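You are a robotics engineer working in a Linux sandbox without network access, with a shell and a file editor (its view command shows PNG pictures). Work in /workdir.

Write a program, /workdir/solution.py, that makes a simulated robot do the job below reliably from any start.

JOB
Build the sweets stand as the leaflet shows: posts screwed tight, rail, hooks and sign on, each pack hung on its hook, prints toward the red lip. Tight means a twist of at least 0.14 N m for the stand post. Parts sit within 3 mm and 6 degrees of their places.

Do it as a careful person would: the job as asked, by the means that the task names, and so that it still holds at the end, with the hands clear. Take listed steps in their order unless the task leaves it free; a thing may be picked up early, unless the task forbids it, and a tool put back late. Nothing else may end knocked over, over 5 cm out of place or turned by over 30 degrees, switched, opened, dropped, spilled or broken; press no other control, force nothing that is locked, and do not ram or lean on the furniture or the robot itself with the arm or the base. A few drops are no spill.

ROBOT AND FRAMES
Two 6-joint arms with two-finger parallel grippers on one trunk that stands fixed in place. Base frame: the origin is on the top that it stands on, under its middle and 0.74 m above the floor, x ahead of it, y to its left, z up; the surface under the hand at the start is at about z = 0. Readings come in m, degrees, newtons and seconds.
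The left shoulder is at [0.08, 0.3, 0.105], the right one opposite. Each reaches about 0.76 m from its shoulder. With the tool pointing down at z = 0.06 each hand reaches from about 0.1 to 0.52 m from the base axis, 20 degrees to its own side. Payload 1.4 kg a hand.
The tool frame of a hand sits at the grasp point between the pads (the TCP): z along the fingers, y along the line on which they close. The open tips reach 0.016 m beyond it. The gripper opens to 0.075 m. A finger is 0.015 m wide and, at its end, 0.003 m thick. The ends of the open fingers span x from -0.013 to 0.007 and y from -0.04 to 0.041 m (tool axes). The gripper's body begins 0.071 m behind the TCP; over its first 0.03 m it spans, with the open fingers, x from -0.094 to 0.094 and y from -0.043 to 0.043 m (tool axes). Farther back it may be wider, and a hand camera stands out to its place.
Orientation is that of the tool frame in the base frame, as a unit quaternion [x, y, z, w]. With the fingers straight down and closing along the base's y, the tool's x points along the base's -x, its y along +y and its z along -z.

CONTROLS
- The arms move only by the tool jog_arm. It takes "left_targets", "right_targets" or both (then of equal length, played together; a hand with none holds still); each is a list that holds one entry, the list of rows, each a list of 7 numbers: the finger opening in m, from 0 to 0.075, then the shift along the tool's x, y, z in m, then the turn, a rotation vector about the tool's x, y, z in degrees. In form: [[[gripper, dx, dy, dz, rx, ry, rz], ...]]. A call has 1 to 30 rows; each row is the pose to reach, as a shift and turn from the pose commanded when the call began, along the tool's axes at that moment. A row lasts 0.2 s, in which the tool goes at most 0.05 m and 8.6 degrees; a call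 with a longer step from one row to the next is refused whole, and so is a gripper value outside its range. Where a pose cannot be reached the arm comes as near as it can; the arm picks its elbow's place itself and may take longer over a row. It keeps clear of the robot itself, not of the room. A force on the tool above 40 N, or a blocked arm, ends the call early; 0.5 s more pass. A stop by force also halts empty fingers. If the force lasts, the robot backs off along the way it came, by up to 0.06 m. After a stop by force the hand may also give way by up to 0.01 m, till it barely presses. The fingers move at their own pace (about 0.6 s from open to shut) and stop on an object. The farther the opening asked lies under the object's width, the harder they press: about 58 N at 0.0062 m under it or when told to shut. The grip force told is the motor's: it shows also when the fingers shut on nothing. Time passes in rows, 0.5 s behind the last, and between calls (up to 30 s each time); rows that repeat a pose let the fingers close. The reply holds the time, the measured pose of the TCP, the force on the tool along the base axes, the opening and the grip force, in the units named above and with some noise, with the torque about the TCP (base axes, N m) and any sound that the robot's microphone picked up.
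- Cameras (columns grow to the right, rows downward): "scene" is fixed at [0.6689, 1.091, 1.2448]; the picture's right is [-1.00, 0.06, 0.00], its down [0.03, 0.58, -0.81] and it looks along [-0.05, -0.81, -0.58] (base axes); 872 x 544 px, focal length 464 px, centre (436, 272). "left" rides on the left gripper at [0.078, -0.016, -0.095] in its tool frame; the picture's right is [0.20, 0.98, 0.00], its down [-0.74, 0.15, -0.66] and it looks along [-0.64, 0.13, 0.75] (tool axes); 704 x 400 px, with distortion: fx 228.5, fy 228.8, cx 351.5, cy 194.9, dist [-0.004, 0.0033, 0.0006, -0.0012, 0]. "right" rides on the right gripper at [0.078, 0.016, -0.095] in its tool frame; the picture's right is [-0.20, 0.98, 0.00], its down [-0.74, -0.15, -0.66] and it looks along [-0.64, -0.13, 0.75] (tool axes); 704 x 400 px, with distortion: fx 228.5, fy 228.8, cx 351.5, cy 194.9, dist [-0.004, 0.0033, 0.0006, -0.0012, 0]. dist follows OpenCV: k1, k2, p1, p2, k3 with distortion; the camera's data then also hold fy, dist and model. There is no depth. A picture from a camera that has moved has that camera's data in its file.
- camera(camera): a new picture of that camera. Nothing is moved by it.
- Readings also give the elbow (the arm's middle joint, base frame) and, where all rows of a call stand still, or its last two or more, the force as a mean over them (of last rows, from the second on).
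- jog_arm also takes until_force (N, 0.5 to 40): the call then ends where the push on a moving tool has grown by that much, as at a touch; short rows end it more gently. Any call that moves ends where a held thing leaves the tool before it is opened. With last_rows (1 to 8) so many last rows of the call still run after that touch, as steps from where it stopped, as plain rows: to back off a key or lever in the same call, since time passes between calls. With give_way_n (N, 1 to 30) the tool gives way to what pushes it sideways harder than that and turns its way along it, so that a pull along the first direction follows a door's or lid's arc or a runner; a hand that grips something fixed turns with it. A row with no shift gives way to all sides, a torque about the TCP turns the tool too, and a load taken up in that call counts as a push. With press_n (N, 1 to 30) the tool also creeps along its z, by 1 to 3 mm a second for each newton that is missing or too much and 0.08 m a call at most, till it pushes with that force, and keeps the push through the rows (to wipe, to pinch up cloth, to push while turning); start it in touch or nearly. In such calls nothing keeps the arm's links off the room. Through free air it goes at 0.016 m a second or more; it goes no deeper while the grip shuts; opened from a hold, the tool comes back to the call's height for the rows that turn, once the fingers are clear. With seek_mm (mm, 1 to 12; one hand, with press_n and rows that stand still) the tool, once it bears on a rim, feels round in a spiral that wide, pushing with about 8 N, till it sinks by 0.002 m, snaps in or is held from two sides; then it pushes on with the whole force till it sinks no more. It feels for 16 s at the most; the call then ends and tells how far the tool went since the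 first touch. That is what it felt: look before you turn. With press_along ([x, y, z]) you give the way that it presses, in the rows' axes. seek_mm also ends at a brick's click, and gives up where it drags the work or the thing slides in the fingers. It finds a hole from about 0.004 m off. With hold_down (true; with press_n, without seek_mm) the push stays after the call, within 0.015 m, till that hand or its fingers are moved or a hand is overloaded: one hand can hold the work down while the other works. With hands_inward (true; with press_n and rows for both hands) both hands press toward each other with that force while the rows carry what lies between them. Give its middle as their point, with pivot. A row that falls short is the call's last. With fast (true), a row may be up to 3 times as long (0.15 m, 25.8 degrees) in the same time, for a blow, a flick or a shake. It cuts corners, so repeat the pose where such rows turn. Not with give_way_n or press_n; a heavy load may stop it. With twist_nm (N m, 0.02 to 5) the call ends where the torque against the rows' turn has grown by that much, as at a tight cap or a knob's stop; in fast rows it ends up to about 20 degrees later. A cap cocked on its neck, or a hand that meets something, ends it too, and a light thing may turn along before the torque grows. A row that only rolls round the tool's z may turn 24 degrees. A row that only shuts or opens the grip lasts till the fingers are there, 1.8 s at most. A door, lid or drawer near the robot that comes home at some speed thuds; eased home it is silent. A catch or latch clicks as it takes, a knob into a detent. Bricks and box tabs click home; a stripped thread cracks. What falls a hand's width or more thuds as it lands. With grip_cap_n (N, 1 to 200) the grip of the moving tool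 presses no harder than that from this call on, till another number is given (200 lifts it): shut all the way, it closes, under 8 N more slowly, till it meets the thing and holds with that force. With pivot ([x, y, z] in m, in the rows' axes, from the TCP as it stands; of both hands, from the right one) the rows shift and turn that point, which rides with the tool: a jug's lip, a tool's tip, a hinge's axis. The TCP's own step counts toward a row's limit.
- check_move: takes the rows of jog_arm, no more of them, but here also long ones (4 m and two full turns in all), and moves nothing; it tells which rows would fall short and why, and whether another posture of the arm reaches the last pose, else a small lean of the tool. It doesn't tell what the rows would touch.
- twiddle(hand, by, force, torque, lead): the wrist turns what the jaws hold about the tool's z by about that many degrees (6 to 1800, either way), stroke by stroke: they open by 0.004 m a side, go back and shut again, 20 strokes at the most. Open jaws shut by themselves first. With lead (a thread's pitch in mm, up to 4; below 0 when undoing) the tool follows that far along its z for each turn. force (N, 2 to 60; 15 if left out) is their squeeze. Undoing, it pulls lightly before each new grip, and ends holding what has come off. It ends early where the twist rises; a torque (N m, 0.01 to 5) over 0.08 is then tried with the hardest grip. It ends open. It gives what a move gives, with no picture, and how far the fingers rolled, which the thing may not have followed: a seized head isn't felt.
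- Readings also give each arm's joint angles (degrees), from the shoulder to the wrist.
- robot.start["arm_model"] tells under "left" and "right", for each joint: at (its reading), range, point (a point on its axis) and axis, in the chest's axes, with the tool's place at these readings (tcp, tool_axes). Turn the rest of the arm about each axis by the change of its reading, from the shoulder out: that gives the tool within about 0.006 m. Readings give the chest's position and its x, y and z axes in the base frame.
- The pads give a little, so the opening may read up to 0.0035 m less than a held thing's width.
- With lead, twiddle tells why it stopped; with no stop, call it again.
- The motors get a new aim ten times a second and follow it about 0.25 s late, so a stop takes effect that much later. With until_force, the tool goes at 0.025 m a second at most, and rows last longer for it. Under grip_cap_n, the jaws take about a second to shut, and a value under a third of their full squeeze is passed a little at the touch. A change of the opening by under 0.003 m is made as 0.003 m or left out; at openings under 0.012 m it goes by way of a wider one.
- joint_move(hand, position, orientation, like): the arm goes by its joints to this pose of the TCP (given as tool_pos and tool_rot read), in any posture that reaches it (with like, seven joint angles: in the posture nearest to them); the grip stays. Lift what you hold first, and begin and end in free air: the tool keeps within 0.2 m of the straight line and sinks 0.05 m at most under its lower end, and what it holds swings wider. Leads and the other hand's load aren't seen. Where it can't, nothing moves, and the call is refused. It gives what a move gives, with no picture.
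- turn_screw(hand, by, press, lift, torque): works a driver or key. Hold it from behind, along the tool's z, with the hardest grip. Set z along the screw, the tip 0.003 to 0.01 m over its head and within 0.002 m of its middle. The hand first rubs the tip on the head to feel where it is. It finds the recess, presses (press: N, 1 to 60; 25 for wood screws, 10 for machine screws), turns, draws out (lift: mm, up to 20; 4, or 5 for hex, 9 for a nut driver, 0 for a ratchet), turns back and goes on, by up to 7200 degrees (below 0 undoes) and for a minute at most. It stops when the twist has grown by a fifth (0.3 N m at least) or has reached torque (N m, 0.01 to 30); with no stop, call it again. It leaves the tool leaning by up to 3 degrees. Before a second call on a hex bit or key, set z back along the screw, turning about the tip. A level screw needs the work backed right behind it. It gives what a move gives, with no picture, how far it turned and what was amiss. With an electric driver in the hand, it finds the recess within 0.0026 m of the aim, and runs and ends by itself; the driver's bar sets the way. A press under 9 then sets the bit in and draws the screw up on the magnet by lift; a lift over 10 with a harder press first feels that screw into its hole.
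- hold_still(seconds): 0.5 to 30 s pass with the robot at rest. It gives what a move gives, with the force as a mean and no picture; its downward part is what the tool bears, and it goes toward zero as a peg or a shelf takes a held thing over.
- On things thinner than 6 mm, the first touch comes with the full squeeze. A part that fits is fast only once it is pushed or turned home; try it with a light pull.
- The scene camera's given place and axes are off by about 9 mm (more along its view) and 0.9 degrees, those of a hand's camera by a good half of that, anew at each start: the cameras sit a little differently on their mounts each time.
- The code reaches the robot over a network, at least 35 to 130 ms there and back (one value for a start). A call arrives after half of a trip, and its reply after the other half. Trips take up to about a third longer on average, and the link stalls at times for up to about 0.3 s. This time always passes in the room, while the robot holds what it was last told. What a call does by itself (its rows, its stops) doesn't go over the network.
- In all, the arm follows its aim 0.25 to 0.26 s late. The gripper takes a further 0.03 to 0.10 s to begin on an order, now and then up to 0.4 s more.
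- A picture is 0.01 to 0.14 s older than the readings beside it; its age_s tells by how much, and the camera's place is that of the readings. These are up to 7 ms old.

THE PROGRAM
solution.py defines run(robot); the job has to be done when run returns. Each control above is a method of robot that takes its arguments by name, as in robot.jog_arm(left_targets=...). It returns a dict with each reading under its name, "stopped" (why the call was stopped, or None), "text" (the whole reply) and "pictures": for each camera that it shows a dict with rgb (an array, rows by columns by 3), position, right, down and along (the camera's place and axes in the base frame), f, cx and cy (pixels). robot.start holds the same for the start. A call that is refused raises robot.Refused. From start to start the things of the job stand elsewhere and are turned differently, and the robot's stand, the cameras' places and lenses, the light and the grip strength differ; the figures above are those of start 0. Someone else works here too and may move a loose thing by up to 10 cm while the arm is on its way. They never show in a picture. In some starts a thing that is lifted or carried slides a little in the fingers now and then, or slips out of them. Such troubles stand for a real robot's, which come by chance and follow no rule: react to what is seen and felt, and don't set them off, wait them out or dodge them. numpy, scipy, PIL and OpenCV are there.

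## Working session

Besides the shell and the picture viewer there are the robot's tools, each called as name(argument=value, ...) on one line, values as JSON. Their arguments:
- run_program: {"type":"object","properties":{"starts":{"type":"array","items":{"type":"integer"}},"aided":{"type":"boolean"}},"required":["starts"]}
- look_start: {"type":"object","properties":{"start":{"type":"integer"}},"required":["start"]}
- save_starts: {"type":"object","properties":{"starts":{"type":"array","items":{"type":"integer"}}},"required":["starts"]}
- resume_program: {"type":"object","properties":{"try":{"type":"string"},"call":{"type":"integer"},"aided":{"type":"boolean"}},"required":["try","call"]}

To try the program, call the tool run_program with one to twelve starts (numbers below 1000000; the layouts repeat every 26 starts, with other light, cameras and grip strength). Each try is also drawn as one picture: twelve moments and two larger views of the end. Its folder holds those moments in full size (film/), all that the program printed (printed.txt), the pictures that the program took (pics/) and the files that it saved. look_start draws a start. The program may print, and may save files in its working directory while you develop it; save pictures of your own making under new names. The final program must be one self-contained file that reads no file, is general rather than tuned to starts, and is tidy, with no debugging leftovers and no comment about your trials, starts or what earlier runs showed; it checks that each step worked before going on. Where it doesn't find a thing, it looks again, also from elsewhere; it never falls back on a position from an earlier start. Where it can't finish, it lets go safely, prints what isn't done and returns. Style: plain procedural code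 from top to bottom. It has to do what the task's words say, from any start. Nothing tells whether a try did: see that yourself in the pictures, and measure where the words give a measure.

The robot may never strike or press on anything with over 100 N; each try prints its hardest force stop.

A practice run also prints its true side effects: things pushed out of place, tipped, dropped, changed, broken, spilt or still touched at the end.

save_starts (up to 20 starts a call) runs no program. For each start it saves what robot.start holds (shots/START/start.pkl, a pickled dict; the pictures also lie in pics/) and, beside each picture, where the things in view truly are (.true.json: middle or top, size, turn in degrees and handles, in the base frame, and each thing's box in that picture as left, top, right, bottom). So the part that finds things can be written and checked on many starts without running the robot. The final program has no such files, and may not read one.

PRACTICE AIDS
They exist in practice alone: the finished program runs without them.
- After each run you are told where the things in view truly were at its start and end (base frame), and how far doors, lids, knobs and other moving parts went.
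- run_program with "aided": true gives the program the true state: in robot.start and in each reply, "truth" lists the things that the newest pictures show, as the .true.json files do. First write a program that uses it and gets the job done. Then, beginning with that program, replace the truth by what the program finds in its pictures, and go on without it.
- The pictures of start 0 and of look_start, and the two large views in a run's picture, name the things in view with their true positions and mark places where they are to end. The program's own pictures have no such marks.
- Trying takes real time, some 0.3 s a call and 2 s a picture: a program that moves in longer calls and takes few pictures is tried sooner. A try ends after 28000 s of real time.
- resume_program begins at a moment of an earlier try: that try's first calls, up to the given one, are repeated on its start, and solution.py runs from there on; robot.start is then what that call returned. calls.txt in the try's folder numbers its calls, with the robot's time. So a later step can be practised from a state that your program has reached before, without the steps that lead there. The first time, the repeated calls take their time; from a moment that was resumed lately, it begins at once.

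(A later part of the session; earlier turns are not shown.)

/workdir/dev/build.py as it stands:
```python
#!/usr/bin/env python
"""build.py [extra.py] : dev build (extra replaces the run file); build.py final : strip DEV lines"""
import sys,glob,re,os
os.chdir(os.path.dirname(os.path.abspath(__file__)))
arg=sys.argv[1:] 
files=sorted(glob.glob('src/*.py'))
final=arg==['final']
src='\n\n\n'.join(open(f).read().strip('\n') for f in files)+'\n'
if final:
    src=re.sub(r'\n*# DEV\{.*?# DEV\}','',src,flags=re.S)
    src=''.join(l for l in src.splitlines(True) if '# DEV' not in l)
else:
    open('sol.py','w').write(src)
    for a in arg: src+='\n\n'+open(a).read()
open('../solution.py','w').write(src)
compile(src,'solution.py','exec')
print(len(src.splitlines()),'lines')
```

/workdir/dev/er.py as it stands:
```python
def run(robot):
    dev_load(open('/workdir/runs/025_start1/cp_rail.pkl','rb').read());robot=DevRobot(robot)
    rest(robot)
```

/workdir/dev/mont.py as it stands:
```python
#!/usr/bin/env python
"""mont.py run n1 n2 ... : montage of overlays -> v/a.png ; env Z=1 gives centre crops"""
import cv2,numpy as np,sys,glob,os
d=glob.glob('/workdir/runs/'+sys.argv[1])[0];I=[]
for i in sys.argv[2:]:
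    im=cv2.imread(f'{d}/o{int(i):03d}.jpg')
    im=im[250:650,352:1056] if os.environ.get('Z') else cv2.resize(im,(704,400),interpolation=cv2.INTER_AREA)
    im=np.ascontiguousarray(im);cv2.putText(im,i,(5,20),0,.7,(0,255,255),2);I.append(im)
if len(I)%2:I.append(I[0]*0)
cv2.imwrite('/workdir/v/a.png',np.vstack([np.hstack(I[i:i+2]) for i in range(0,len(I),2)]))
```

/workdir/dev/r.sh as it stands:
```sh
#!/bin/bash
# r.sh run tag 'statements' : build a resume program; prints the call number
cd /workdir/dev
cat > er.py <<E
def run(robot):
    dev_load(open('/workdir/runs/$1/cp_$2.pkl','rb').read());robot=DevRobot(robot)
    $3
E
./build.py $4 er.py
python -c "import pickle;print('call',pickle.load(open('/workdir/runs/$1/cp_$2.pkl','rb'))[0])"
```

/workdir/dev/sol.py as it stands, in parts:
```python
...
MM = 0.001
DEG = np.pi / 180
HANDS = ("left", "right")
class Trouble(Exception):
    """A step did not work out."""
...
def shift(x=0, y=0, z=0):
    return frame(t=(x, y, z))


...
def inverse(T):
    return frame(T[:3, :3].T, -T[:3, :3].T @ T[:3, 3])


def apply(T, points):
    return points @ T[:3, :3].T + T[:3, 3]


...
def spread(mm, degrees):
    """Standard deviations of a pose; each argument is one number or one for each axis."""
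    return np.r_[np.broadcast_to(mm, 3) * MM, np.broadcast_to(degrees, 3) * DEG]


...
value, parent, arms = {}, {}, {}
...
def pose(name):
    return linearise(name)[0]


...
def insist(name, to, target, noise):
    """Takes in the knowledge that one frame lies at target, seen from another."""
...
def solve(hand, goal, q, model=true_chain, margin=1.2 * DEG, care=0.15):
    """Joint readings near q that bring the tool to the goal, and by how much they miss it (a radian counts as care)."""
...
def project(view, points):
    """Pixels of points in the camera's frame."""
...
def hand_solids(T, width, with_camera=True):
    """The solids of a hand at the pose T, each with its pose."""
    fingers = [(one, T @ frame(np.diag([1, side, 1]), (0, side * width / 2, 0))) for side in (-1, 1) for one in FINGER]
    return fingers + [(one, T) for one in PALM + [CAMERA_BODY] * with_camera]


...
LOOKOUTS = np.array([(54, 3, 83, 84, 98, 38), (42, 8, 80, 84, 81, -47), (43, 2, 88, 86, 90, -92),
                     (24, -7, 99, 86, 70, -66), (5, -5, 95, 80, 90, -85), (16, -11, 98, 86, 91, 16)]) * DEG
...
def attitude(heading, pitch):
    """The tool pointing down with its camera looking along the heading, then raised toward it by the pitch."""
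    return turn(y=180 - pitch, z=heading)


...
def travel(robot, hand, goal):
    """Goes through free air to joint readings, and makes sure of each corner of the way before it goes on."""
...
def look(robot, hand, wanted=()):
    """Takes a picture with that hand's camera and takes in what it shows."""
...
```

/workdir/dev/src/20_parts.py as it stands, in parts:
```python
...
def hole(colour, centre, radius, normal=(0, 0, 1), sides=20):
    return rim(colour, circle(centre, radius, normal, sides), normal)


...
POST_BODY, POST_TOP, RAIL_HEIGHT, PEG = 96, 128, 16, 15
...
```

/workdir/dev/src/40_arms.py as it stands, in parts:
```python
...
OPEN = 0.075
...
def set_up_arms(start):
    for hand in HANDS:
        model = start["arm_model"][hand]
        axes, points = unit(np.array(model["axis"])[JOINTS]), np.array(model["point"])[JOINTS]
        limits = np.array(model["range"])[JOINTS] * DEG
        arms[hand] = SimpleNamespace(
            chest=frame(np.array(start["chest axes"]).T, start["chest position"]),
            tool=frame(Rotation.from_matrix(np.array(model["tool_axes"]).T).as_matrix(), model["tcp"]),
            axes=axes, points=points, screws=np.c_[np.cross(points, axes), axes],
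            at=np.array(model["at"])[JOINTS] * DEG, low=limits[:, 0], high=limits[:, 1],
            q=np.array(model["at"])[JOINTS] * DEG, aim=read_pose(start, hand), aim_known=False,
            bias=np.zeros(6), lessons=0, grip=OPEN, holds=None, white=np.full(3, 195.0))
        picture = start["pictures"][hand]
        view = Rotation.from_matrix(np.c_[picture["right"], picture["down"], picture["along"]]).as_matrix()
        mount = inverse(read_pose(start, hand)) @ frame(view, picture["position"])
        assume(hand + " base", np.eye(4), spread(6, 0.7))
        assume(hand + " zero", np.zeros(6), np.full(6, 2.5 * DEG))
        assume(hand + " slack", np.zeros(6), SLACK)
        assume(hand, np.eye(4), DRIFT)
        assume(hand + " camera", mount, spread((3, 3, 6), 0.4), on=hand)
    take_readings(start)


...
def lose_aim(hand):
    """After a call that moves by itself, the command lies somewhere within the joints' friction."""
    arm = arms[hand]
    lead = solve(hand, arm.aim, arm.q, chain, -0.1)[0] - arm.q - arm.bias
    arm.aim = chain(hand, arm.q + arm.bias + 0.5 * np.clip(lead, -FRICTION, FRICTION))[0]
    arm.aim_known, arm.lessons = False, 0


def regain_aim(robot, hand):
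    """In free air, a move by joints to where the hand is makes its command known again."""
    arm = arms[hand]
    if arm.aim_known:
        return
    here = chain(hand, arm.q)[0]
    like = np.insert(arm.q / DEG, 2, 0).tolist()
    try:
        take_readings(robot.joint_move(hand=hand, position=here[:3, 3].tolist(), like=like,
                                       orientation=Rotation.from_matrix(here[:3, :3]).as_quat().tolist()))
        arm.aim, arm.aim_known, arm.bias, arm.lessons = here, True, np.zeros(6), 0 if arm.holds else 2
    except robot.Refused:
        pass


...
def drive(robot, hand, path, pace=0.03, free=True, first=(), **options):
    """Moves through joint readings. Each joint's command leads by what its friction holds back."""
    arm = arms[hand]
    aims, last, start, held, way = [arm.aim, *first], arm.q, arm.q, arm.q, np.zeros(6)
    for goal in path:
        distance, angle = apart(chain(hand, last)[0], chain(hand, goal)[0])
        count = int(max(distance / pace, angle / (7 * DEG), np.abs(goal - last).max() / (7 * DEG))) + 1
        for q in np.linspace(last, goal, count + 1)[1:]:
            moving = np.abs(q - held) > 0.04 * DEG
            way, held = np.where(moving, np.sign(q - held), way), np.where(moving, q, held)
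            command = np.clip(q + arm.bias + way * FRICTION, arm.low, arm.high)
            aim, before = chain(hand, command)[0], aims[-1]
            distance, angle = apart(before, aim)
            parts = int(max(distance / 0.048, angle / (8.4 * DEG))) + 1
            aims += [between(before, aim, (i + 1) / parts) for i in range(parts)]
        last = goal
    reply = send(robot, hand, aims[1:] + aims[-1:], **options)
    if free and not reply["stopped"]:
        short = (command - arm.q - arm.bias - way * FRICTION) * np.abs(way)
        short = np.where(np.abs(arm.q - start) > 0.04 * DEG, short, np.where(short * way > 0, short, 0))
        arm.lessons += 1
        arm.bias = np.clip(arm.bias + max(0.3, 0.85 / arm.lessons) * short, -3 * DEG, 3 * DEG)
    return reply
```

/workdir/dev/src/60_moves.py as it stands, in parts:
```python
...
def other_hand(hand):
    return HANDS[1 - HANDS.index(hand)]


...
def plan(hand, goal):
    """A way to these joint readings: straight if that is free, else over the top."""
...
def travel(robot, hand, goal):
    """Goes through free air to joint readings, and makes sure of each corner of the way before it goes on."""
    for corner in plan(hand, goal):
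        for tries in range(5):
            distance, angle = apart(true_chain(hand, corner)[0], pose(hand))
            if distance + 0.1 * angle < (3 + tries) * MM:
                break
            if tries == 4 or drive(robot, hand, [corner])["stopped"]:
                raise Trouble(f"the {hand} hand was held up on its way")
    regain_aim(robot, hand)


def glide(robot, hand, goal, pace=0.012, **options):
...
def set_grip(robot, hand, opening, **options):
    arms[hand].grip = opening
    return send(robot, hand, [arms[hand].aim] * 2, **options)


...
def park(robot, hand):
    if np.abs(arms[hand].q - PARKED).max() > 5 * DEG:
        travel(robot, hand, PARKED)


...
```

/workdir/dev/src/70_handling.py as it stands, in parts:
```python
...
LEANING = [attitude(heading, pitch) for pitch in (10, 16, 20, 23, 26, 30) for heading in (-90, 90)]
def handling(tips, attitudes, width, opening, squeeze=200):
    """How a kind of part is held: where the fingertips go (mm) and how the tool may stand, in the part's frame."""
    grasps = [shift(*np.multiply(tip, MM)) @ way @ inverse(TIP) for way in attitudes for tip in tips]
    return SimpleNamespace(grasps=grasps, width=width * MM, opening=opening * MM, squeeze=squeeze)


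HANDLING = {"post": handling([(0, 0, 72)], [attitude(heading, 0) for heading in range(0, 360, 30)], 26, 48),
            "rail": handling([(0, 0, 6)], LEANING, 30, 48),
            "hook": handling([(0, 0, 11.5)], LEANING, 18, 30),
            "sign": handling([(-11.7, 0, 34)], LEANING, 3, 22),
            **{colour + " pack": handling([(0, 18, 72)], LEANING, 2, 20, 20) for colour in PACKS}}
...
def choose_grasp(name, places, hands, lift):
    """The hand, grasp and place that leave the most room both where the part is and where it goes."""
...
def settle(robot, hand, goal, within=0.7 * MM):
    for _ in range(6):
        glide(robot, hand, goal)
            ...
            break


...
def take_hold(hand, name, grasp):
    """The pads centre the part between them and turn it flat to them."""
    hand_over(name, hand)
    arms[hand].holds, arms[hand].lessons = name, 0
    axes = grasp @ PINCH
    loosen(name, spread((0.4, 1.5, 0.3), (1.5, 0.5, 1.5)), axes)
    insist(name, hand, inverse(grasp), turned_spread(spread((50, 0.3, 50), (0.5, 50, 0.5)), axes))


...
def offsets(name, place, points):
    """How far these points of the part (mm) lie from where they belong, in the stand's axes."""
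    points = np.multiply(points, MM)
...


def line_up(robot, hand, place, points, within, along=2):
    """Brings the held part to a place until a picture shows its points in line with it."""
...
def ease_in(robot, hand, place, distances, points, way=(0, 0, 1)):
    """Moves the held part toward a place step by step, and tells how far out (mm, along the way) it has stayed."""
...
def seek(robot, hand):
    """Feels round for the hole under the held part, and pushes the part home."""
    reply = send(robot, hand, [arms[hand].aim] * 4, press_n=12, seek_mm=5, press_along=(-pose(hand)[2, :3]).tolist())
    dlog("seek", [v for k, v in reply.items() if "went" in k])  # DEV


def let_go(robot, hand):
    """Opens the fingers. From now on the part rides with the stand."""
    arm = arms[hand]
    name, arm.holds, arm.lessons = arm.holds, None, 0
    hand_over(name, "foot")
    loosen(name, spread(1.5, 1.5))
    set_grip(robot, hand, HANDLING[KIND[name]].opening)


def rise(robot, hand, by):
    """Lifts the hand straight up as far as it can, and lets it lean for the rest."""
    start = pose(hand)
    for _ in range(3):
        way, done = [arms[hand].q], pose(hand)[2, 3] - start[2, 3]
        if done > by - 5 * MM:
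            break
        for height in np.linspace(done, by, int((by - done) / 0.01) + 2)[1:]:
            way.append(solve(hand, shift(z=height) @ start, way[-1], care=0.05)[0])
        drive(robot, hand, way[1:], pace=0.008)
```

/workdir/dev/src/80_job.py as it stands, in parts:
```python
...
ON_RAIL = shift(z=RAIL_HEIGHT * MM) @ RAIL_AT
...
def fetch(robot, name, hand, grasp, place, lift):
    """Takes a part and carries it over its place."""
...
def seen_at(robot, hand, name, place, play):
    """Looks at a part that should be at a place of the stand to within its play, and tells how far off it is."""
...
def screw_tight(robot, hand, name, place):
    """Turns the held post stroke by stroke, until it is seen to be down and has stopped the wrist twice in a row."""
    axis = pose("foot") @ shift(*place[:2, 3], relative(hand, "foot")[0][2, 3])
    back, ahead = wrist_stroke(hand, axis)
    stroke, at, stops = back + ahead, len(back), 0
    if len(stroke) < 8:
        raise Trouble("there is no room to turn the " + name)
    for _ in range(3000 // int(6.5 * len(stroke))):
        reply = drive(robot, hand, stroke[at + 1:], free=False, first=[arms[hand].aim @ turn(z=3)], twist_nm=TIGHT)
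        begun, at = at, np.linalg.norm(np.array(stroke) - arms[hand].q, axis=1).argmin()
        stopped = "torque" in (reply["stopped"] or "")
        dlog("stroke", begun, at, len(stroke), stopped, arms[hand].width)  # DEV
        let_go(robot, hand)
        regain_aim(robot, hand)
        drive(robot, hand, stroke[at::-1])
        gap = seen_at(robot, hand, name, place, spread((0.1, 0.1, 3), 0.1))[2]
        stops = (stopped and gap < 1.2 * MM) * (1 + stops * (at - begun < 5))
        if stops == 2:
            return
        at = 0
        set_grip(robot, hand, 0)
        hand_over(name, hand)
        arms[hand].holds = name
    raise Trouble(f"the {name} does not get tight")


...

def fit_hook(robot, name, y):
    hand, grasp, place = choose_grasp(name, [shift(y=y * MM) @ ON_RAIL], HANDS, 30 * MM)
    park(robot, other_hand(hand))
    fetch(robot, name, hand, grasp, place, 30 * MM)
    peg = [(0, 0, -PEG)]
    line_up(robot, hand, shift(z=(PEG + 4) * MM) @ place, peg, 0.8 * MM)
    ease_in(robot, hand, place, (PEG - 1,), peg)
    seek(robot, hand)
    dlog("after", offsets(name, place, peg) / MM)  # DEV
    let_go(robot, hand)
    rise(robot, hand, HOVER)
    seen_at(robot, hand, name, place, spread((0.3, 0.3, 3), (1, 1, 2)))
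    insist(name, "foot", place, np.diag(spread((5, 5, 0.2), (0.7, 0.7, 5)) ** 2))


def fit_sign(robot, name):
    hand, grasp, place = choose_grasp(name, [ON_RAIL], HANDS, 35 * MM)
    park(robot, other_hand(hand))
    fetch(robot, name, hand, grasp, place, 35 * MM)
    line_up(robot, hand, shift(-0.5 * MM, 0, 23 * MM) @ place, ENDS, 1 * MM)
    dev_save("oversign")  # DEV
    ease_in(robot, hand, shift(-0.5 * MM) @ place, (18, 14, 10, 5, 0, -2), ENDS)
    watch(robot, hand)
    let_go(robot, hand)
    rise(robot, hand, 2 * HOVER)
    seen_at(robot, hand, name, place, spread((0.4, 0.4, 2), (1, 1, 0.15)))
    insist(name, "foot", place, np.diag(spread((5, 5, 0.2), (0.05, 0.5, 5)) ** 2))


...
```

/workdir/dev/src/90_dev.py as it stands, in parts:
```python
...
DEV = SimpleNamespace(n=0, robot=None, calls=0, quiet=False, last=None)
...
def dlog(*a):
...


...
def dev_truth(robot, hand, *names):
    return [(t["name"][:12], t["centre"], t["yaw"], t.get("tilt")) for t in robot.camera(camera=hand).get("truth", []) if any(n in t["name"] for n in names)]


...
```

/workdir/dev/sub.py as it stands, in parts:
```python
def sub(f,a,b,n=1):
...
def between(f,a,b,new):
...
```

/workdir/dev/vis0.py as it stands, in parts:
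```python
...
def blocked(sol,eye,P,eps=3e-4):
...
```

View /workdir/v/a.png

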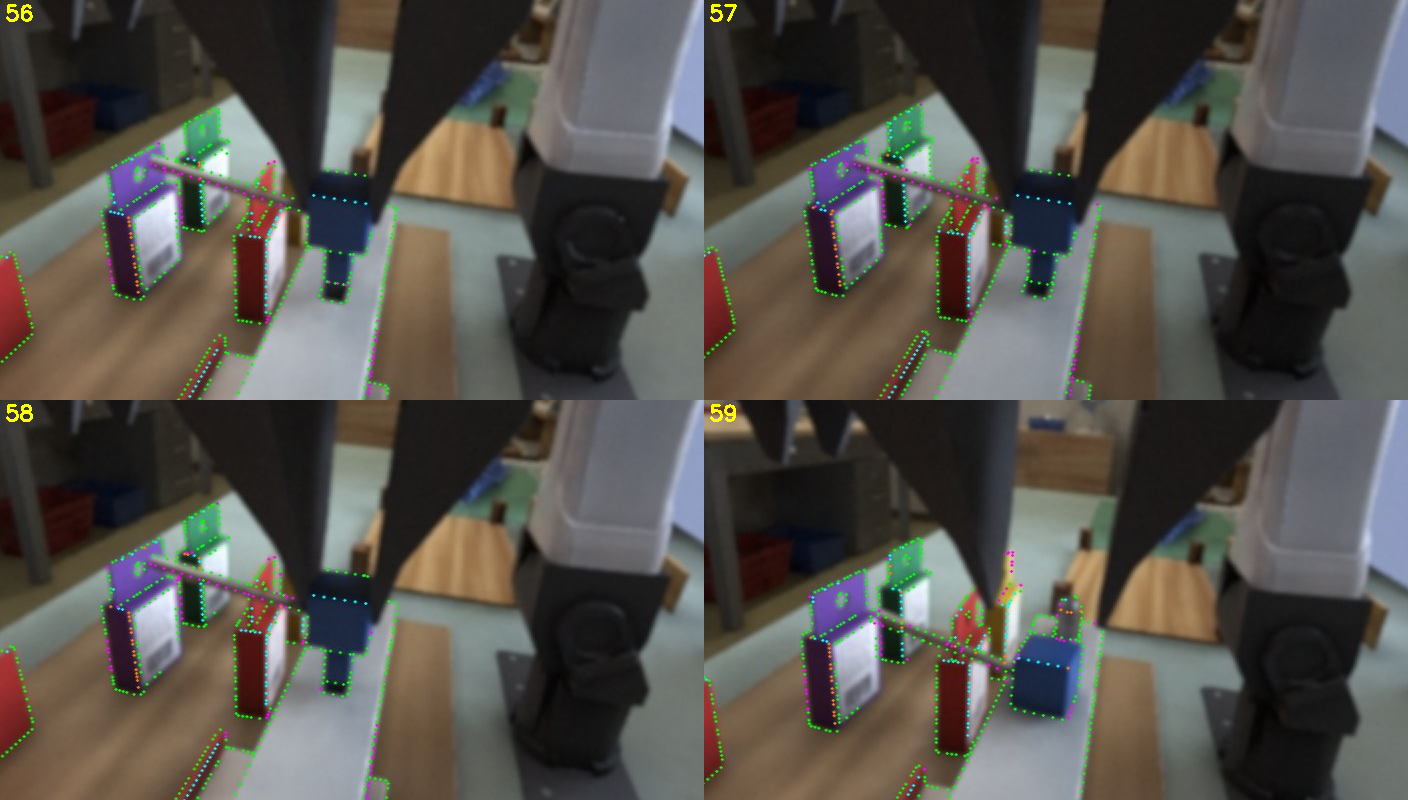

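```bash
cd /workdir/dev
python - <<'EOF'
from sub import *
sub('40_arms.py',"bias=np.zeros(6), lessons=0, grip=OPEN","bias=np.zeros(6), grip=OPEN")
sub('40_arms.py',"    arm.aim_known, arm.lessons = False, 0\n","    arm.aim_known = False\n")
sub('40_arms.py',"arm.aim, arm.aim_known, arm.bias, arm.lessons = here, True, np.zeros(6), 0 if arm.holds else 2","arm.aim, arm.aim_known, arm.bias = here, True, np.zeros(6)")
sub('40_arms.py',"""        arm.lessons += 1
        arm.bias = np.clip(arm.bias + max(0.3, 0.85 / arm.lessons) * short, -3 * DEG, 3 * DEG)
""","""        arm.bias = np.clip(arm.bias + np.interp(np.abs(short), (0.4 * DEG, 1.5 * DEG), (0.3, 0.8)) * short, -3 * DEG, 3 * DEG)
""")
sub('70_handling.py',"    arms[hand].holds, arms[hand].lessons = name, 0\n","    arms[hand].holds = name\n")
sub('70_handling.py',"name, arm.holds, arm.lessons = arm.holds, None, 0","name, arm.holds = arm.holds, None")
sub('70_handling.py',"        drive(robot, hand, way[1:], pace=0.008)\n","        drive(robot, hand, way[1:], pace=0.008)\n    regain_aim(robot, hand)\n")
sub('60_moves.py','''    for corner in plan(hand, goal):
        for tries''','''    regain_aim(robot, hand)
    for corner in plan(hand, goal):
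        for tries''')
sub('60_moves.py','''was held up on its way")
    regain_aim(robot, hand)
''','''was held up on its way")
''')
sub('70_handling.py','handling([(0, 0, 11.5)], LEANING, 18, 30)','handling([(0, 0, 12.5)], LEANING, 18, 28)')
between('80_job.py','def fit_hook(','def fit_sign(','''def straighten_hook(robot, hand, name, place, grasp):
    """The peg has play in its hole. A pinch on the head turns the rod to the front."""
    for _ in range(4):
        off = seen_at(robot, hand, name, place, spread((0.4, 0.4, 3), (0.3, 0.5, 6)))
        dlog(dev_truth(robot, hand, "display"))  # DEV
        if off[2] > 2 * MM:
            raise Trouble(f"the {name} is not down on the rail")
        if abs(off[5]) < 2 * DEG:
            return insist(name, "foot", place, np.diag(spread((5, 5, 0.2), 50) ** 2))
        higher = pose("foot") @ shift(z=1.5 * MM) @ place @ grasp
        settle(robot, hand, shift(z=8 * MM) @ higher)
        settle(robot, hand, higher)
        set_grip(robot, hand, 0, grip_cap_n=20)
        set_grip(robot, hand, HANDLING["hook"].opening)
        rise(robot, hand, 20 * MM)
    raise Trouble(f"the {name} does not stay straight")


def fit_hook(robot, name, y):
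    hand, grasp, place = choose_grasp(name, [shift(y=y * MM) @ ON_RAIL], HANDS, 30 * MM)
    park(robot, other_hand(hand))
    fetch(robot, name, hand, grasp, place, 30 * MM)
    peg = [(0, 0, -PEG)]
    line_up(robot, hand, shift(z=(PEG + 4) * MM) @ place, peg, 0.8 * MM)
    if ease_in(robot, hand, place, (13, 10, 5, 1), peg) > 5:
        seek(robot, hand)
    dlog("after", offsets(name, place, peg) / MM)  # DEV
    let_go(robot, hand)
    rise(robot, hand, 20 * MM)
    straighten_hook(robot, hand, name, place, grasp)


''')
sub('70_handling.py','press_n=12, seek_mm=5','press_n=8, seek_mm=5')
sub('90_dev.py','if any(n in t["name"] for n in names)]','if any(n in t["name"] for n in names) and t["centre"][2] > 0.06]')
EOF
./r.sh 025_start1 rail 'rest(robot)'
```

```text
1496 lines
call 245
```

resume_program(try="025_start1", call=245, aided=true)

```text
start 1: the program ran to its end; ended at 838 s after 346 calls; force stops 1, the hardest at 40 N; side effects: none; picture: runs/028_start1/film.png
truly, at the start (base frame, m): hook rail middle [0.325, -0.034, 0.016], turned 89.0 degrees; header sign middle [0.4, -0.034, 0.037], turned 91.0 degrees; display hook middle [0.362, 0.211, 0.028], turned 90.0 degrees; haw flakes pack middle [0.27, -0.279, 0.056], turned 94.0 degrees; display hook middle [0.362, 0.266, 0.028], turned 90.0 degrees; mint drops pack middle [0.355, -0.369, 0.056], turned 87.0 degrees; display hook middle [0.277, 0.211, 0.028], turned 90.0 degrees; ginger candy pack middle [0.27, -0.369, 0.056], turned 92.0 degrees; display hook middle [0.277, 0.266, 0.028], turned 90.0 degrees; plum candy pack middle [0.355, -0.279, 0.056], turned 85.0 degrees; stand post middle [0.17, -0.279, 0.072], turned 90.0 degrees; stand post middle [0.17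, 0.211, 0.072], turned 90.0 degrees; hook block middle [0.293, 0.238, 0.017], turned 90.0 degrees; spice box middle [0.355, 0.517, 0.035], turned 87.0 degrees; sesame paste jar middle [0.235, 0.52, 0.033], turned 94.0 degrees; sweets stand board middle [0.285, -0.034, 0.004], turned 90.0 degrees
truly, at the end (base frame, m): hook rail middle [0.198, -0.035, 0.122], turned 90.0 degrees; header sign middle [0.197, -0.035, 0.159], turned 90.0 degrees; display hook middle [0.225, 0.081, 0.13], turned 90.0 degrees; haw flakes pack middle [0.239, -0.152, 0.102], turned 90.0 degrees; display hook middle [0.225, 0.004, 0.13], turned 90.0 degrees; mint drops pack middle [0.238, -0.074, 0.102], turned 90.0 degrees; display hook middle [0.226, -0.074, 0.13], turned 90.0 degrees; ginger candy pack middle [0.237, 0.004, 0.102], turned 90.0 degrees; display hook middle [0.226, -0.152, 0.13], turned 90.0 degrees; stand post middle [0.198, -0.2, 0.082], turned 124.0 degrees; stand post middle [0.197, 0.13, 0.082], turned 84.0 degrees; hook block middle [0.292, 0.242, 0.017], turned 87.0 degrees; spice box middle [0.355, 0.517, 0.035], turned 87.0 degrees; sesame paste jar middle [0.235, 0.52, 0.033], turned 94.0 degrees; sweets stand board middle [0.285, -0.035, 0.004], turned 90.0 degrees; stand foot middle [0.224, -0.035, 0.019], turned 90.0 degrees
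```

View /workdir/runs/028_start1/film.png

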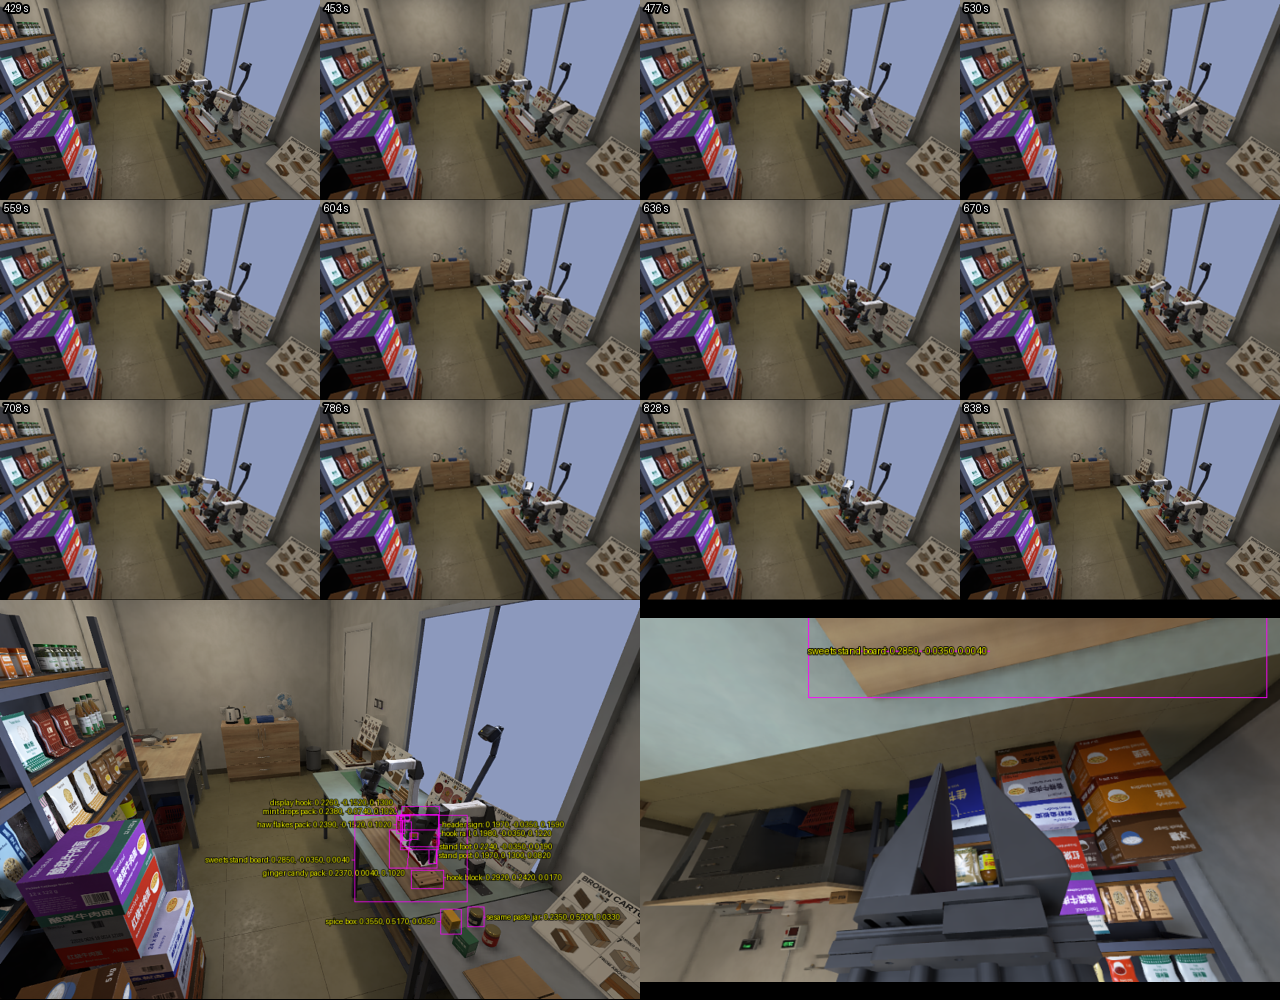

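```bash
cd /workdir/runs/028_start1; grep -vE "\] (o[0-9]+ |off |jog_arm \{'grip|width|\[\()" log.txt | cut -c1-150 | awk '/ease/{printf "%s ", substr($0,index($0,"ease")+5); next} {print}' | cut -c1-420
```

```text
[245] FETCH hook 3 left (-0.0 5.9 27.4 112.8 112.8 -26.1) pitch 26
[264] grasp off (-0.7 0.3 0.1 0.1 -0.1 0.0)
[267] held (-0.2 -0.2 0.1 0.0 0.3 0.1)
13 [[0.6, -1.0, 13.6]] [ 3.5 -7.7  4.1] 10 [[2.4, -0.6, 10.5]] [ 1.2  0.1 -0.2] 5 [[0.7, -1.4, 3.8]] [ 2.3 -5.2  2.1] 1 [[1.3, -1.1, 0.8]] [ 0.5 -4.6  2.2] [281] after [[ 1.29838977 -1.13568293  0.78895452]]
[284] SEEN hook 3 (0.2 -0.1 0.4 0.0 -0.0 1.2) +- (0.3 0.4 0.5 0.3 0.4 0.7)
[285] CHECKPOINT hook-117
[285] FETCH hook 1 left (-0.0 3.2 28.2 118.7 118.7 -16.7) pitch 16
[301] grasp off (-3.0 0.5 -2.8 -0.4 -1.3 -0.0)
[305] held (-0.2 1.7 -1.2 -0.1 0.3 0.5)
13 [[0.4, -0.4, 14.1]] [ 1.8 -4.6  2. ] 10 [[0.8, -1.0, 10.4]] [ 2.  -3.8  2. ] 5 [[0.6, -1.1, 5.8]] [ 1.7 -4.3  2.2] 1 [[0.8, -1.2, 2.1]] [ 1.6 -3.4  3.1] [317] after [[ 0.82038953 -1.24289853  2.12482633]]
[320] SEEN hook 1 (0.6 0.1 0.9 0.0 -0.1 1.5) +- (0.3 0.4 0.6 0.3 0.4 0.5)
[321] CHECKPOINT hook-39
[321] FETCH hook 4 left (-0.0 1.5 28.5 122.0 122.0 -10.7) pitch 10
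[336] grasp off (-0.6 -0.9 0.7 0.1 0.0 0.1)
[339] held (0.1 0.1 0.9 -0.2 0.0 0.3)
13 [[-0.3, 0.1, 13.8]] [ 1.5 -2.2  2.4] 10 [[-0.3, 0.1, 13.7]] [ 0.4 -2.7  4.2] [350] jog_arm {'press_n': 8, 'seek_mm': 5, 'press_along': [0.17545488996706518, -0.004092381272299821, 0.9844789657489721]} stopped in row 4 (left han
[350] seek [[0.0013, -0.0019, -0.0151]]
[350] after [[ 0.35793047 -0.0326856  -1.45617652]]
[354] SEEN hook 4 (0.6 0.1 0.2 0.0 0.1 0.8) +- (0.3 0.4 0.7 0.3 0.5 0.5)
[355] CHECKPOINT hook39
[355] FETCH hook 2 left (-0.0 1.5 28.5 122.0 122.0 -10.7) pitch 10
[366] grasp off (-0.0 0.1 0.3 0.1 0.1 0.1)
[369] held (0.0 -0.3 -0.2 -0.3 0.2 0.2)
13 [[-0.1, -0.2, 16.4]] [ 0.4 -0.9  0.1] [381] jog_arm {'press_n': 8, 'seek_mm': 5, 'press_along': [0.1656756779725343, -0.004158647985456247, 0.9861715243177905]} None {'time': 604.1, 'the l
[381] seek [[0.0001, 0.0012, -0.0004]]
[381] after [[ 2.12485981 -2.6663913  -1.74486783]]
[382] jog_arm {} stopped in row 1 (left hand): the force on the tool passed its limit at 40 N (the readings are from after the stop); the commanded po
[385] SEEN hook 2 (0.5 0.1 0.7 -0.0 -0.0 1.1) +- (0.3 0.4 0.6 0.3 0.4 0.5)
[386] CHECKPOINT hook117
[389] FETCH sign right (-11.7 -4.3 49.5 -116.4 116.4 20.5) pitch 20
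[402] grasp off (-0.5 -0.3 -0.1 -0.1 -0.1 -0.2)
[405] held (0.1 -0.8 -0.0 0.2 0.2 -0.2)
[421] CHECKPOINT oversign
18 [[1.2, 0.5, 18.5], [0.5, 0.5, 17.2]] [2.1 2.9 1.2] 14 [[-0.2, 0.9, 15.6], [0.0, 0.9, 13.9]] [1.3 2.2 1.3] 10 [[1.6, 1.2, 12.1], [1.0, 1.2, 10.8]] [ 0.2 -0.1  1. ] 5 [[0.5, 1.9, 6.4], [0.7, 1.9, 5.0]] [1.1 0.7 0.2] 0 [[1.8, 2.1, 3.4], [1.8, 2.2, -0.3]] [1.  1.7 1.3] -2 [[1.5, 2.6, 2.8], [1.4, 2.6, -1.4]] [ 0.7 -0.2  2.5] [431] SEEN sign (-0.3 0.0 -0.5 0.2 0.3 -0.0) +- (0.3 0.4 1.5 0.6 0.3 0.1)
[431] CHECKPOINT sign
[431] FETCH purple pack right (-0.0 12.9 87.2 -114.6 114.6 23.3) pitch 23
[443] grasp off (0.1 0.5 0.1 -0.0 0.2 0.1)
[446] held (-0.4 0.7 1.3 0.0 0.1 -0.2)
[456] CHECKPOINT beforepurple pack
21.58604655318094 [[22.0, 1.1, 3.8]] [3.3 3.6 1.5] 16.58604655318094 [[16.9, 0.1, 4.6]] [2.7 3.1 1. ] 9.586046553180939 [[10.7, 1.0, 3.2]] [1.3 3.5 1.5] 2 [[3.0, 0.7, 2.3]] [3.2 3.5 1.1] [470] SEEN purple pack (2.9 -0.9 -1.1 1.3 -1.9 -0.3) +- (0.3 0.8 0.8 0.7 0.2 0.3)
[470] CHECKPOINT purple
[470] FETCH yellow pack right (-0.0 14.8 87.7 -118.7 118.7 16.7) pitch 16
[486] grasp off (0.5 -0.4 -0.0 0.3 -0.1 0.1)
[489] held (-0.5 -0.0 -0.4 -0.3 0.3 -0.5)
[504] CHECKPOINT beforeyellow pack
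21.58604655318094 [[20.7, 1.2, 4.6]] [2.7 3.1 1.8] 16.58604655318094 [[17.5, -0.2, 3.5]] [3.  2.9 1.3] 9.586046553180939 [[10.3, -0.5, 2.6]] [2.4 2.3 1. ] 2 [[1.1, 1.2, 1.3]] [1.9 2.5 1.1] [515] SEEN yellow pack (-0.4 -0.7 -0.8 0.9 0.0 -0.2) +- (0.5 0.8 0.9 0.6 0.4 0.4)
[515] CHECKPOINT yellow
[515] FETCH green pack right (-0.0 16.5 88.0 -122.0 122.0 10.7) pitch 10
[530] grasp off (-0.4 0.4 0.1 -0.0 -0.1 -0.0)
[533] held (-0.5 -0.6 -1.8 -0.2 0.2 -0.2)
[543] CHECKPOINT beforegreen pack
21.58604655318094 [[20.9, 0.1, 3.1]] [-0.2 -0.4  0.1] 16.58604655318094 [[16.4, -0.2, 2.3]] [2.8 1.4 0.1] 9.586046553180939 [[9.4, 0.2, 1.1]] [2.9 0.9 0.3] 2 [[1.9, -0.3, 0.8]] [1.6 2.2 0.7] [553] SEEN green pack (1.9 -1.1 -0.8 0.5 -1.5 -0.9) +- (0.3 0.5 0.9 0.3 0.3 0.4)
[553] CHECKPOINT green
[553] FETCH red pack right (-0.0 16.5 88.0 -122.0 122.0 10.7) pitch 10
[565] grasp off (-0.1 -0.1 -0.7 -0.0 0.1 -0.2)
[568] held (-0.6 0.4 -1.0 0.2 0.3 -0.3)
[576] CHECKPOINT beforered pack
21.58604655318094 [[20.6, 1.0, 4.1]] [ 1.4 -0.2 -0.1] 16.58604655318094 [[16.0, -0.3, 2.7]] [1.5 0.8 0.5] 9.586046553180939 [[9.1, 0.4, 2.6]] [1.8 1.3 1.1] 2 [[1.3, -0.4, 0.5]] [2.  0.6 1.3] [588] SEEN red pack (1.7 -1.3 -0.9 0.4 -0.9 -0.4) +- (0.5 0.5 0.9 0.3 0.3 0.4)
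[588] CHECKPOINT red
```

```bash
cd /workdir/runs/028_start1; sed -n '/\[285\] FETCH/,/\[305\] held/p' log.txt | cut -c1-200; grep -E "^\[(350|381|382)\]" log.txt | cut -c100-500;  grep "\[(" log.txt | tail -1; cd ../../dev; Z=1 ./mont.py 028_start1 $(sed -n '/\[285\] FETCH/,/\[305\] held/p' ../runs/028_start1/log.txt | grep -oE "^\[[0-9]+\] o[0-9]+" | sed 's/.* o//'); cat > e9.py <<'EOF'
def e9(robot):
    for hand in HANDS:
        travel(robot,hand,LOOKOUTS[2]);look(robot,hand)
        for t in robot.camera(camera=hand)['truth']:
            if t['centre'][2]>.06 and 'leaf' not in t['name'] and hand=='left': print({k:v for k,v in t.items() if k!='box'})
        park(robot,hand)
EOF
./r.sh 028_start1 red 'e9(robot)' e9.py
```

```text
[285] FETCH hook 1 left (-0.0 3.2 28.2 118.7 118.7 -16.7) pitch 16
[290] o59 l fot:0.90/3 sin:0.81/2 red:1.00/1 po2:1.00/2 ho1:0.65/0 ho2:0.88/1 ho4:0.92/1 |
[293] o60 l fot:0.94/0 sin:0.69/1 po2:1.00/0 ho1:0.75/0 ho2:0.70/2 ho4:0.95/2 |
[295] o61 l fot:0.95/0 sin:0.71/2 pur:1.00/0 po2:1.00/1 ho1:0.69/0 ho2:0.90/2 ho4:0.90/2 |
[301] grasp off (-3.0 0.5 -2.8 -0.4 -1.3 -0.0)
[302] jog_arm {'grip_cap_n': 200} None {'time': 493.1}
[302] width 0.0167
[305] o62 l fot:1.00/1 sin:0.76/0 po2:0.98/0 ho1:0.64/3 ho2:0.75/9 | ho4:0.29/5
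[305] held (-0.2 1.7 -1.2 -0.1 0.3 0.5)
21, 0.9844789657489721]} stopped in row 4 (left hand): it sank and bears again, or is held from two sides; the commanded pose is now the measured one {'time': 555.5, 'the left tool went since the first touch': [0.0013, -0.0019, -0.0151], 'stopped in row 4 (left hand)': 'it sank and bears again, or is held from two sides; the commanded pose is now the measured one'}


7, 0.9861715243177905]} None {'time': 604.1, 'the left tool went since the first touch': [0.0001, 0.0012, -0.0004]}


readings are from after the stop); the commanded pose is now the measured one {'time': 604.9, 'stops so far': '1, the hardest at 40 N', 'stopped in row 1 (left hand)': 'the force on the tool passed its limit at 40 N (the readings are from after the stop); the commanded pose is now the measured one'}
[386] [('display hook', [0.225, 0.081, 0.132], 90.0, 0), ('display hook', [0.225, 0.004, 0.132], 90.0, 0), ('display hook', [0.225, -0.074, 0.132], 90.0, 0), ('display hook', [0.225, -0.152, 0.132], 91.0, 0)]
1504 lines
call 588
```

View /workdir/v/a.png

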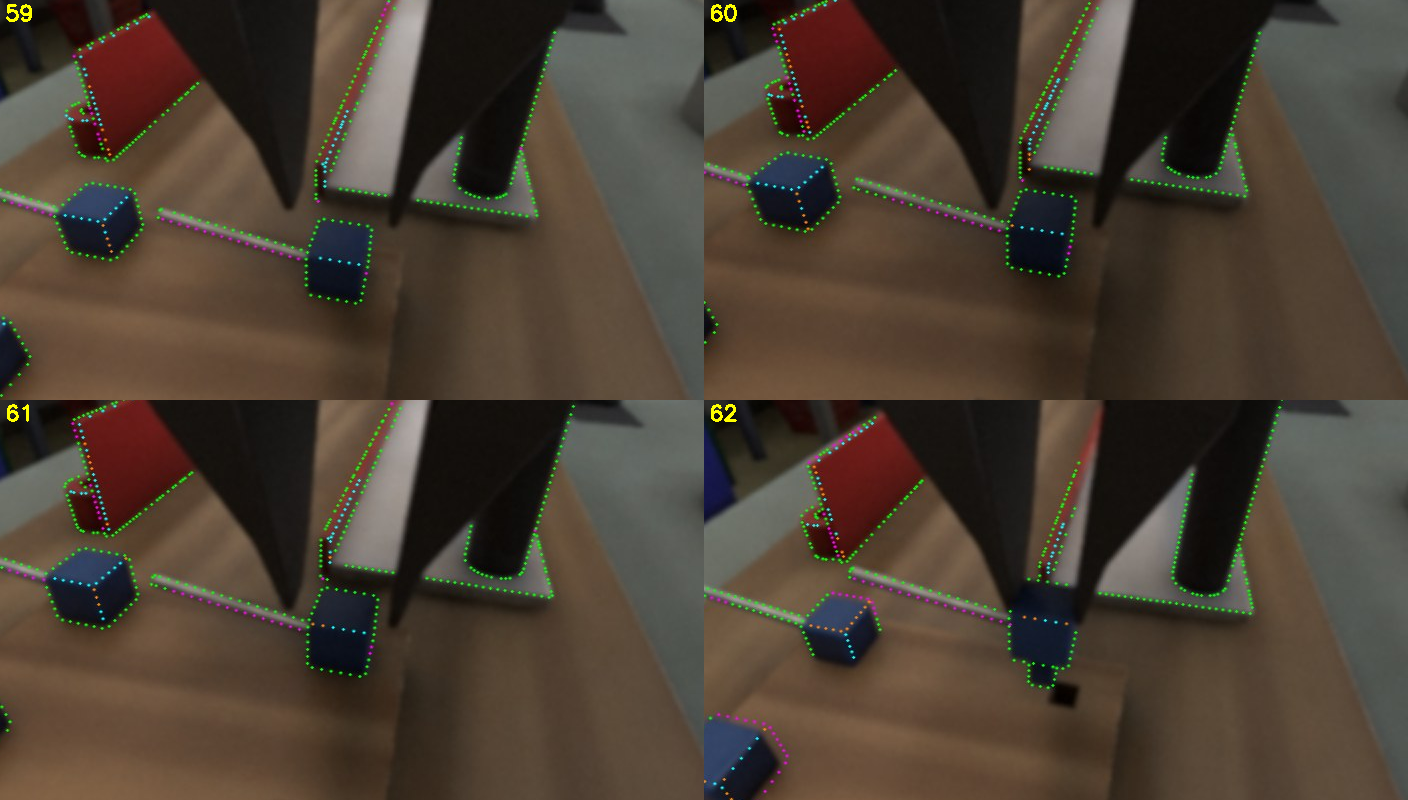

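```bash
cd /workdir/dev
cat > e9.py <<'EOF'
def wire(view,hand,tag):
    im=cv2.resize(np.clip(view.rgb*1.3,0,255).astype(np.uint8)[:,:,::-1],None,fx=2,fy=2,interpolation=cv2.INTER_CUBIC)
    back=inverse(pose(view.camera))
    pickle.dump((view.rgb.astype(np.uint8),view.focal,view.centre,view.dist,back@pose(hand),arms[hand].width),open(f'hand{tag}.pkl','wb'))
def e9(robot):
    for t in robot.camera(camera='scene')['truth']:
        if t['centre'][2]>.06 and 'leaf' not in t['name']: print(t['name'],t['centre'],t['yaw'],t['tilt'])
    print(t.keys())
    park(robot,'right')
    set_grip(robot,'left',.028)
    n=0
    for heading,width in ((0,.028),(-90,.028),(90,.028),(90,.075)):
        set_grip(robot,'left',width)
        q=solve('left',shift(.40,.12,.07)@attitude(heading,0),LOOKOUTS[1])[0]
        travel(robot,'left',q)
        q=solve('right',shift(.40,-.07,.16)@attitude(90,45),LOOKOUTS[1])[0]
        travel(robot,'right',q)
        wire(look(robot,'right'),'left',n);n+=1
EOF
./r.sh 028_start1 red 'e9(robot)' e9.py
```

```text
1516 lines
call 588
```

resume_program(try="028_start1", call=588, aided=true)

```text
start 1: the program ran to its end; ended at 864 s after 21 calls; force stops 0; side effects: none; picture: runs/029_start1/film.png
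truly, at the start (base frame, m): hook rail middle [0.325, -0.034, 0.016], turned 89.0 degrees; header sign middle [0.4, -0.034, 0.037], turned 91.0 degrees; display hook middle [0.362, 0.211, 0.028], turned 90.0 degrees; haw flakes pack middle [0.27, -0.279, 0.056], turned 94.0 degrees; display hook middle [0.362, 0.266, 0.028], turned 90.0 degrees; mint drops pack middle [0.355, -0.369, 0.056], turned 87.0 degrees; display hook middle [0.277, 0.211, 0.028], turned 90.0 degrees; ginger candy pack middle [0.27, -0.369, 0.056], turned 92.0 degrees; display hook middle [0.277, 0.266, 0.028], turned 90.0 degrees; plum candy pack middle [0.355, -0.279, 0.056], turned 85.0 degrees; stand post middle [0.17, -0.279, 0.072], turned 90.0 degrees; stand post middle [0.17, 0.211, 0.072], turned 90.0 degrees; hook block middle [0.293, 0.238, 0.017], turned 90.0 degrees; spice box middle [0.355, 0.517, 0.035], turned 87.0 degrees; sesame paste jar middle [0.235, 0.52, 0.033], turned 94.0 degrees; sweets stand board middle [0.285, -0.034, 0.004], turned 90.0 degrees
truly, at the end (base frame, m): hook rail middle [0.196, -0.036, 0.122], turned 90.0 degrees; header sign middle [0.196, -0.035, 0.159], turned 90.0 degrees; display hook middle [0.224, 0.082, 0.13], turned 90.0 degrees; haw flakes pack middle [0.239, -0.152, 0.102], turned 90.0 degrees; display hook middle [0.224, 0.003, 0.13], turned 90.0 degrees; display hook middle [0.224, -0.073, 0.132], turned 93.0 degrees; ginger candy pack middle [0.236, 0.004, 0.102], turned 90.0 degrees; plum candy pack middle [0.237, 0.082, 0.102], turned 90.0 degrees; stand post middle [0.198, -0.2, 0.082], turned 124.0 degrees; stand post middle [0.197, 0.13, 0.082], turned 84.0 degrees; hook block middle [0.292, 0.242, 0.017], turned 87.0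 degrees; sweets stand board middle [0.285, -0.035, 0.004], turned 90.0 degrees; stand foot middle [0.224, -0.035, 0.019], turned 90.0 degrees; spice box middle [0.355, 0.517, 0.035], turned 87.0 degrees; sesame paste jar middle [0.235, 0.52, 0.033], turned 94.0 degrees
hook rail [0.196, -0.036, 0.122] 90.0 0
header sign [0.196, -0.035, 0.159] 90.0 0
display hook [0.224, 0.082, 0.13] 90.0 5
haw flakes pack [0.239, -0.152, 0.102] 90.0 1
display hook [0.224, 0.003, 0.13] 90.0 5
display hook [0.224, -0.073, 0.132] 93.0 0
ginger candy pack [0.236, 0.004, 0.102] 90.0 1
display hook [0.225, -0.152, 0.13] 90.0 6
plum candy pack [0.237, 0.082, 0.102] 90.0 1
stand post [0.198, -0.2, 0.082] 124.0 0
stand post [0.197, 0.13, 0.082] 84.0 0
dict_keys(['name', 'centre', 'size', 'yaw', 'tilt', 'foot_top_z'])
```

```bash
cd /workdir/dev; cut -c1-260 ../runs/029_start1/log.txt; cat > hw.py <<'EOF'
import pickle,cv2,numpy as np,sys
from sol import *
I=[]
for n in range(4):
    rgb,f,c,d,X,w=pickle.load(open(f'../runs/029_start1/hand{n}.pkl','rb'))
    view=SimpleNamespace(focal=f,centre=c,dist=d);s=2
    im=cv2.resize((255*(rgb/255.)**.6).astype(np.uint8)[:,:,::-1],None,fx=s,fy=s,interpolation=cv2.INTER_CUBIC)
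    for one,T in hand_solids(X,w):
        P=apply(T,one.corners)
        if P[:,2].min()<.01: continue
        hull=cv2.convexHull((project(view,P)*s).astype(np.int32));cv2.polylines(im,[hull],True,(0,255,0),1)
    x,y=(project(view,apply(X,np.array([[0,0,-.06]])))[0]*s).astype(int)
    im=cv2.copyMakeBorder(im,400,400,400,400,0)[400+y-260:400+y+260,400+x-350:400+x+350]
    I.append(im[::-1,::-1])
cv2.imwrite('/workdir/v/a.png',np.vstack([np.hstack(I[:2]),np.hstack(I[2:])]))
EOF
python hw.py
```

```text
[597] o130 r fot:0.82/10 sin:0.89/7 pur:0.90/3 yel:0.59/6 po2:0.62/0 ho2:0.63/1 | gre:0.00/0 ho4:0.48/5
[602] o131 r fot:0.87/9 sin:0.86/0 pur:0.87/1 yel:0.77/5 po2:1.00/0 ho1:0.83/2 ho2:0.73/1 ho4:0.56/2 | gre:0.00/0
[607] o132 r fot:0.88/6 sin:0.92/0 pur:0.91/1 yel:0.78/4 po2:1.00/0 ho1:0.77/2 ho2:0.83/1 ho4:0.61/2 | gre:0.00/0
[609] o133 r fot:0.87/5 sin:0.92/0 pur:0.91/1 yel:0.85/3 po2:1.00/0 ho1:0.77/2 ho2:0.86/1 ho4:0.59/1 | gre:0.00/0
```

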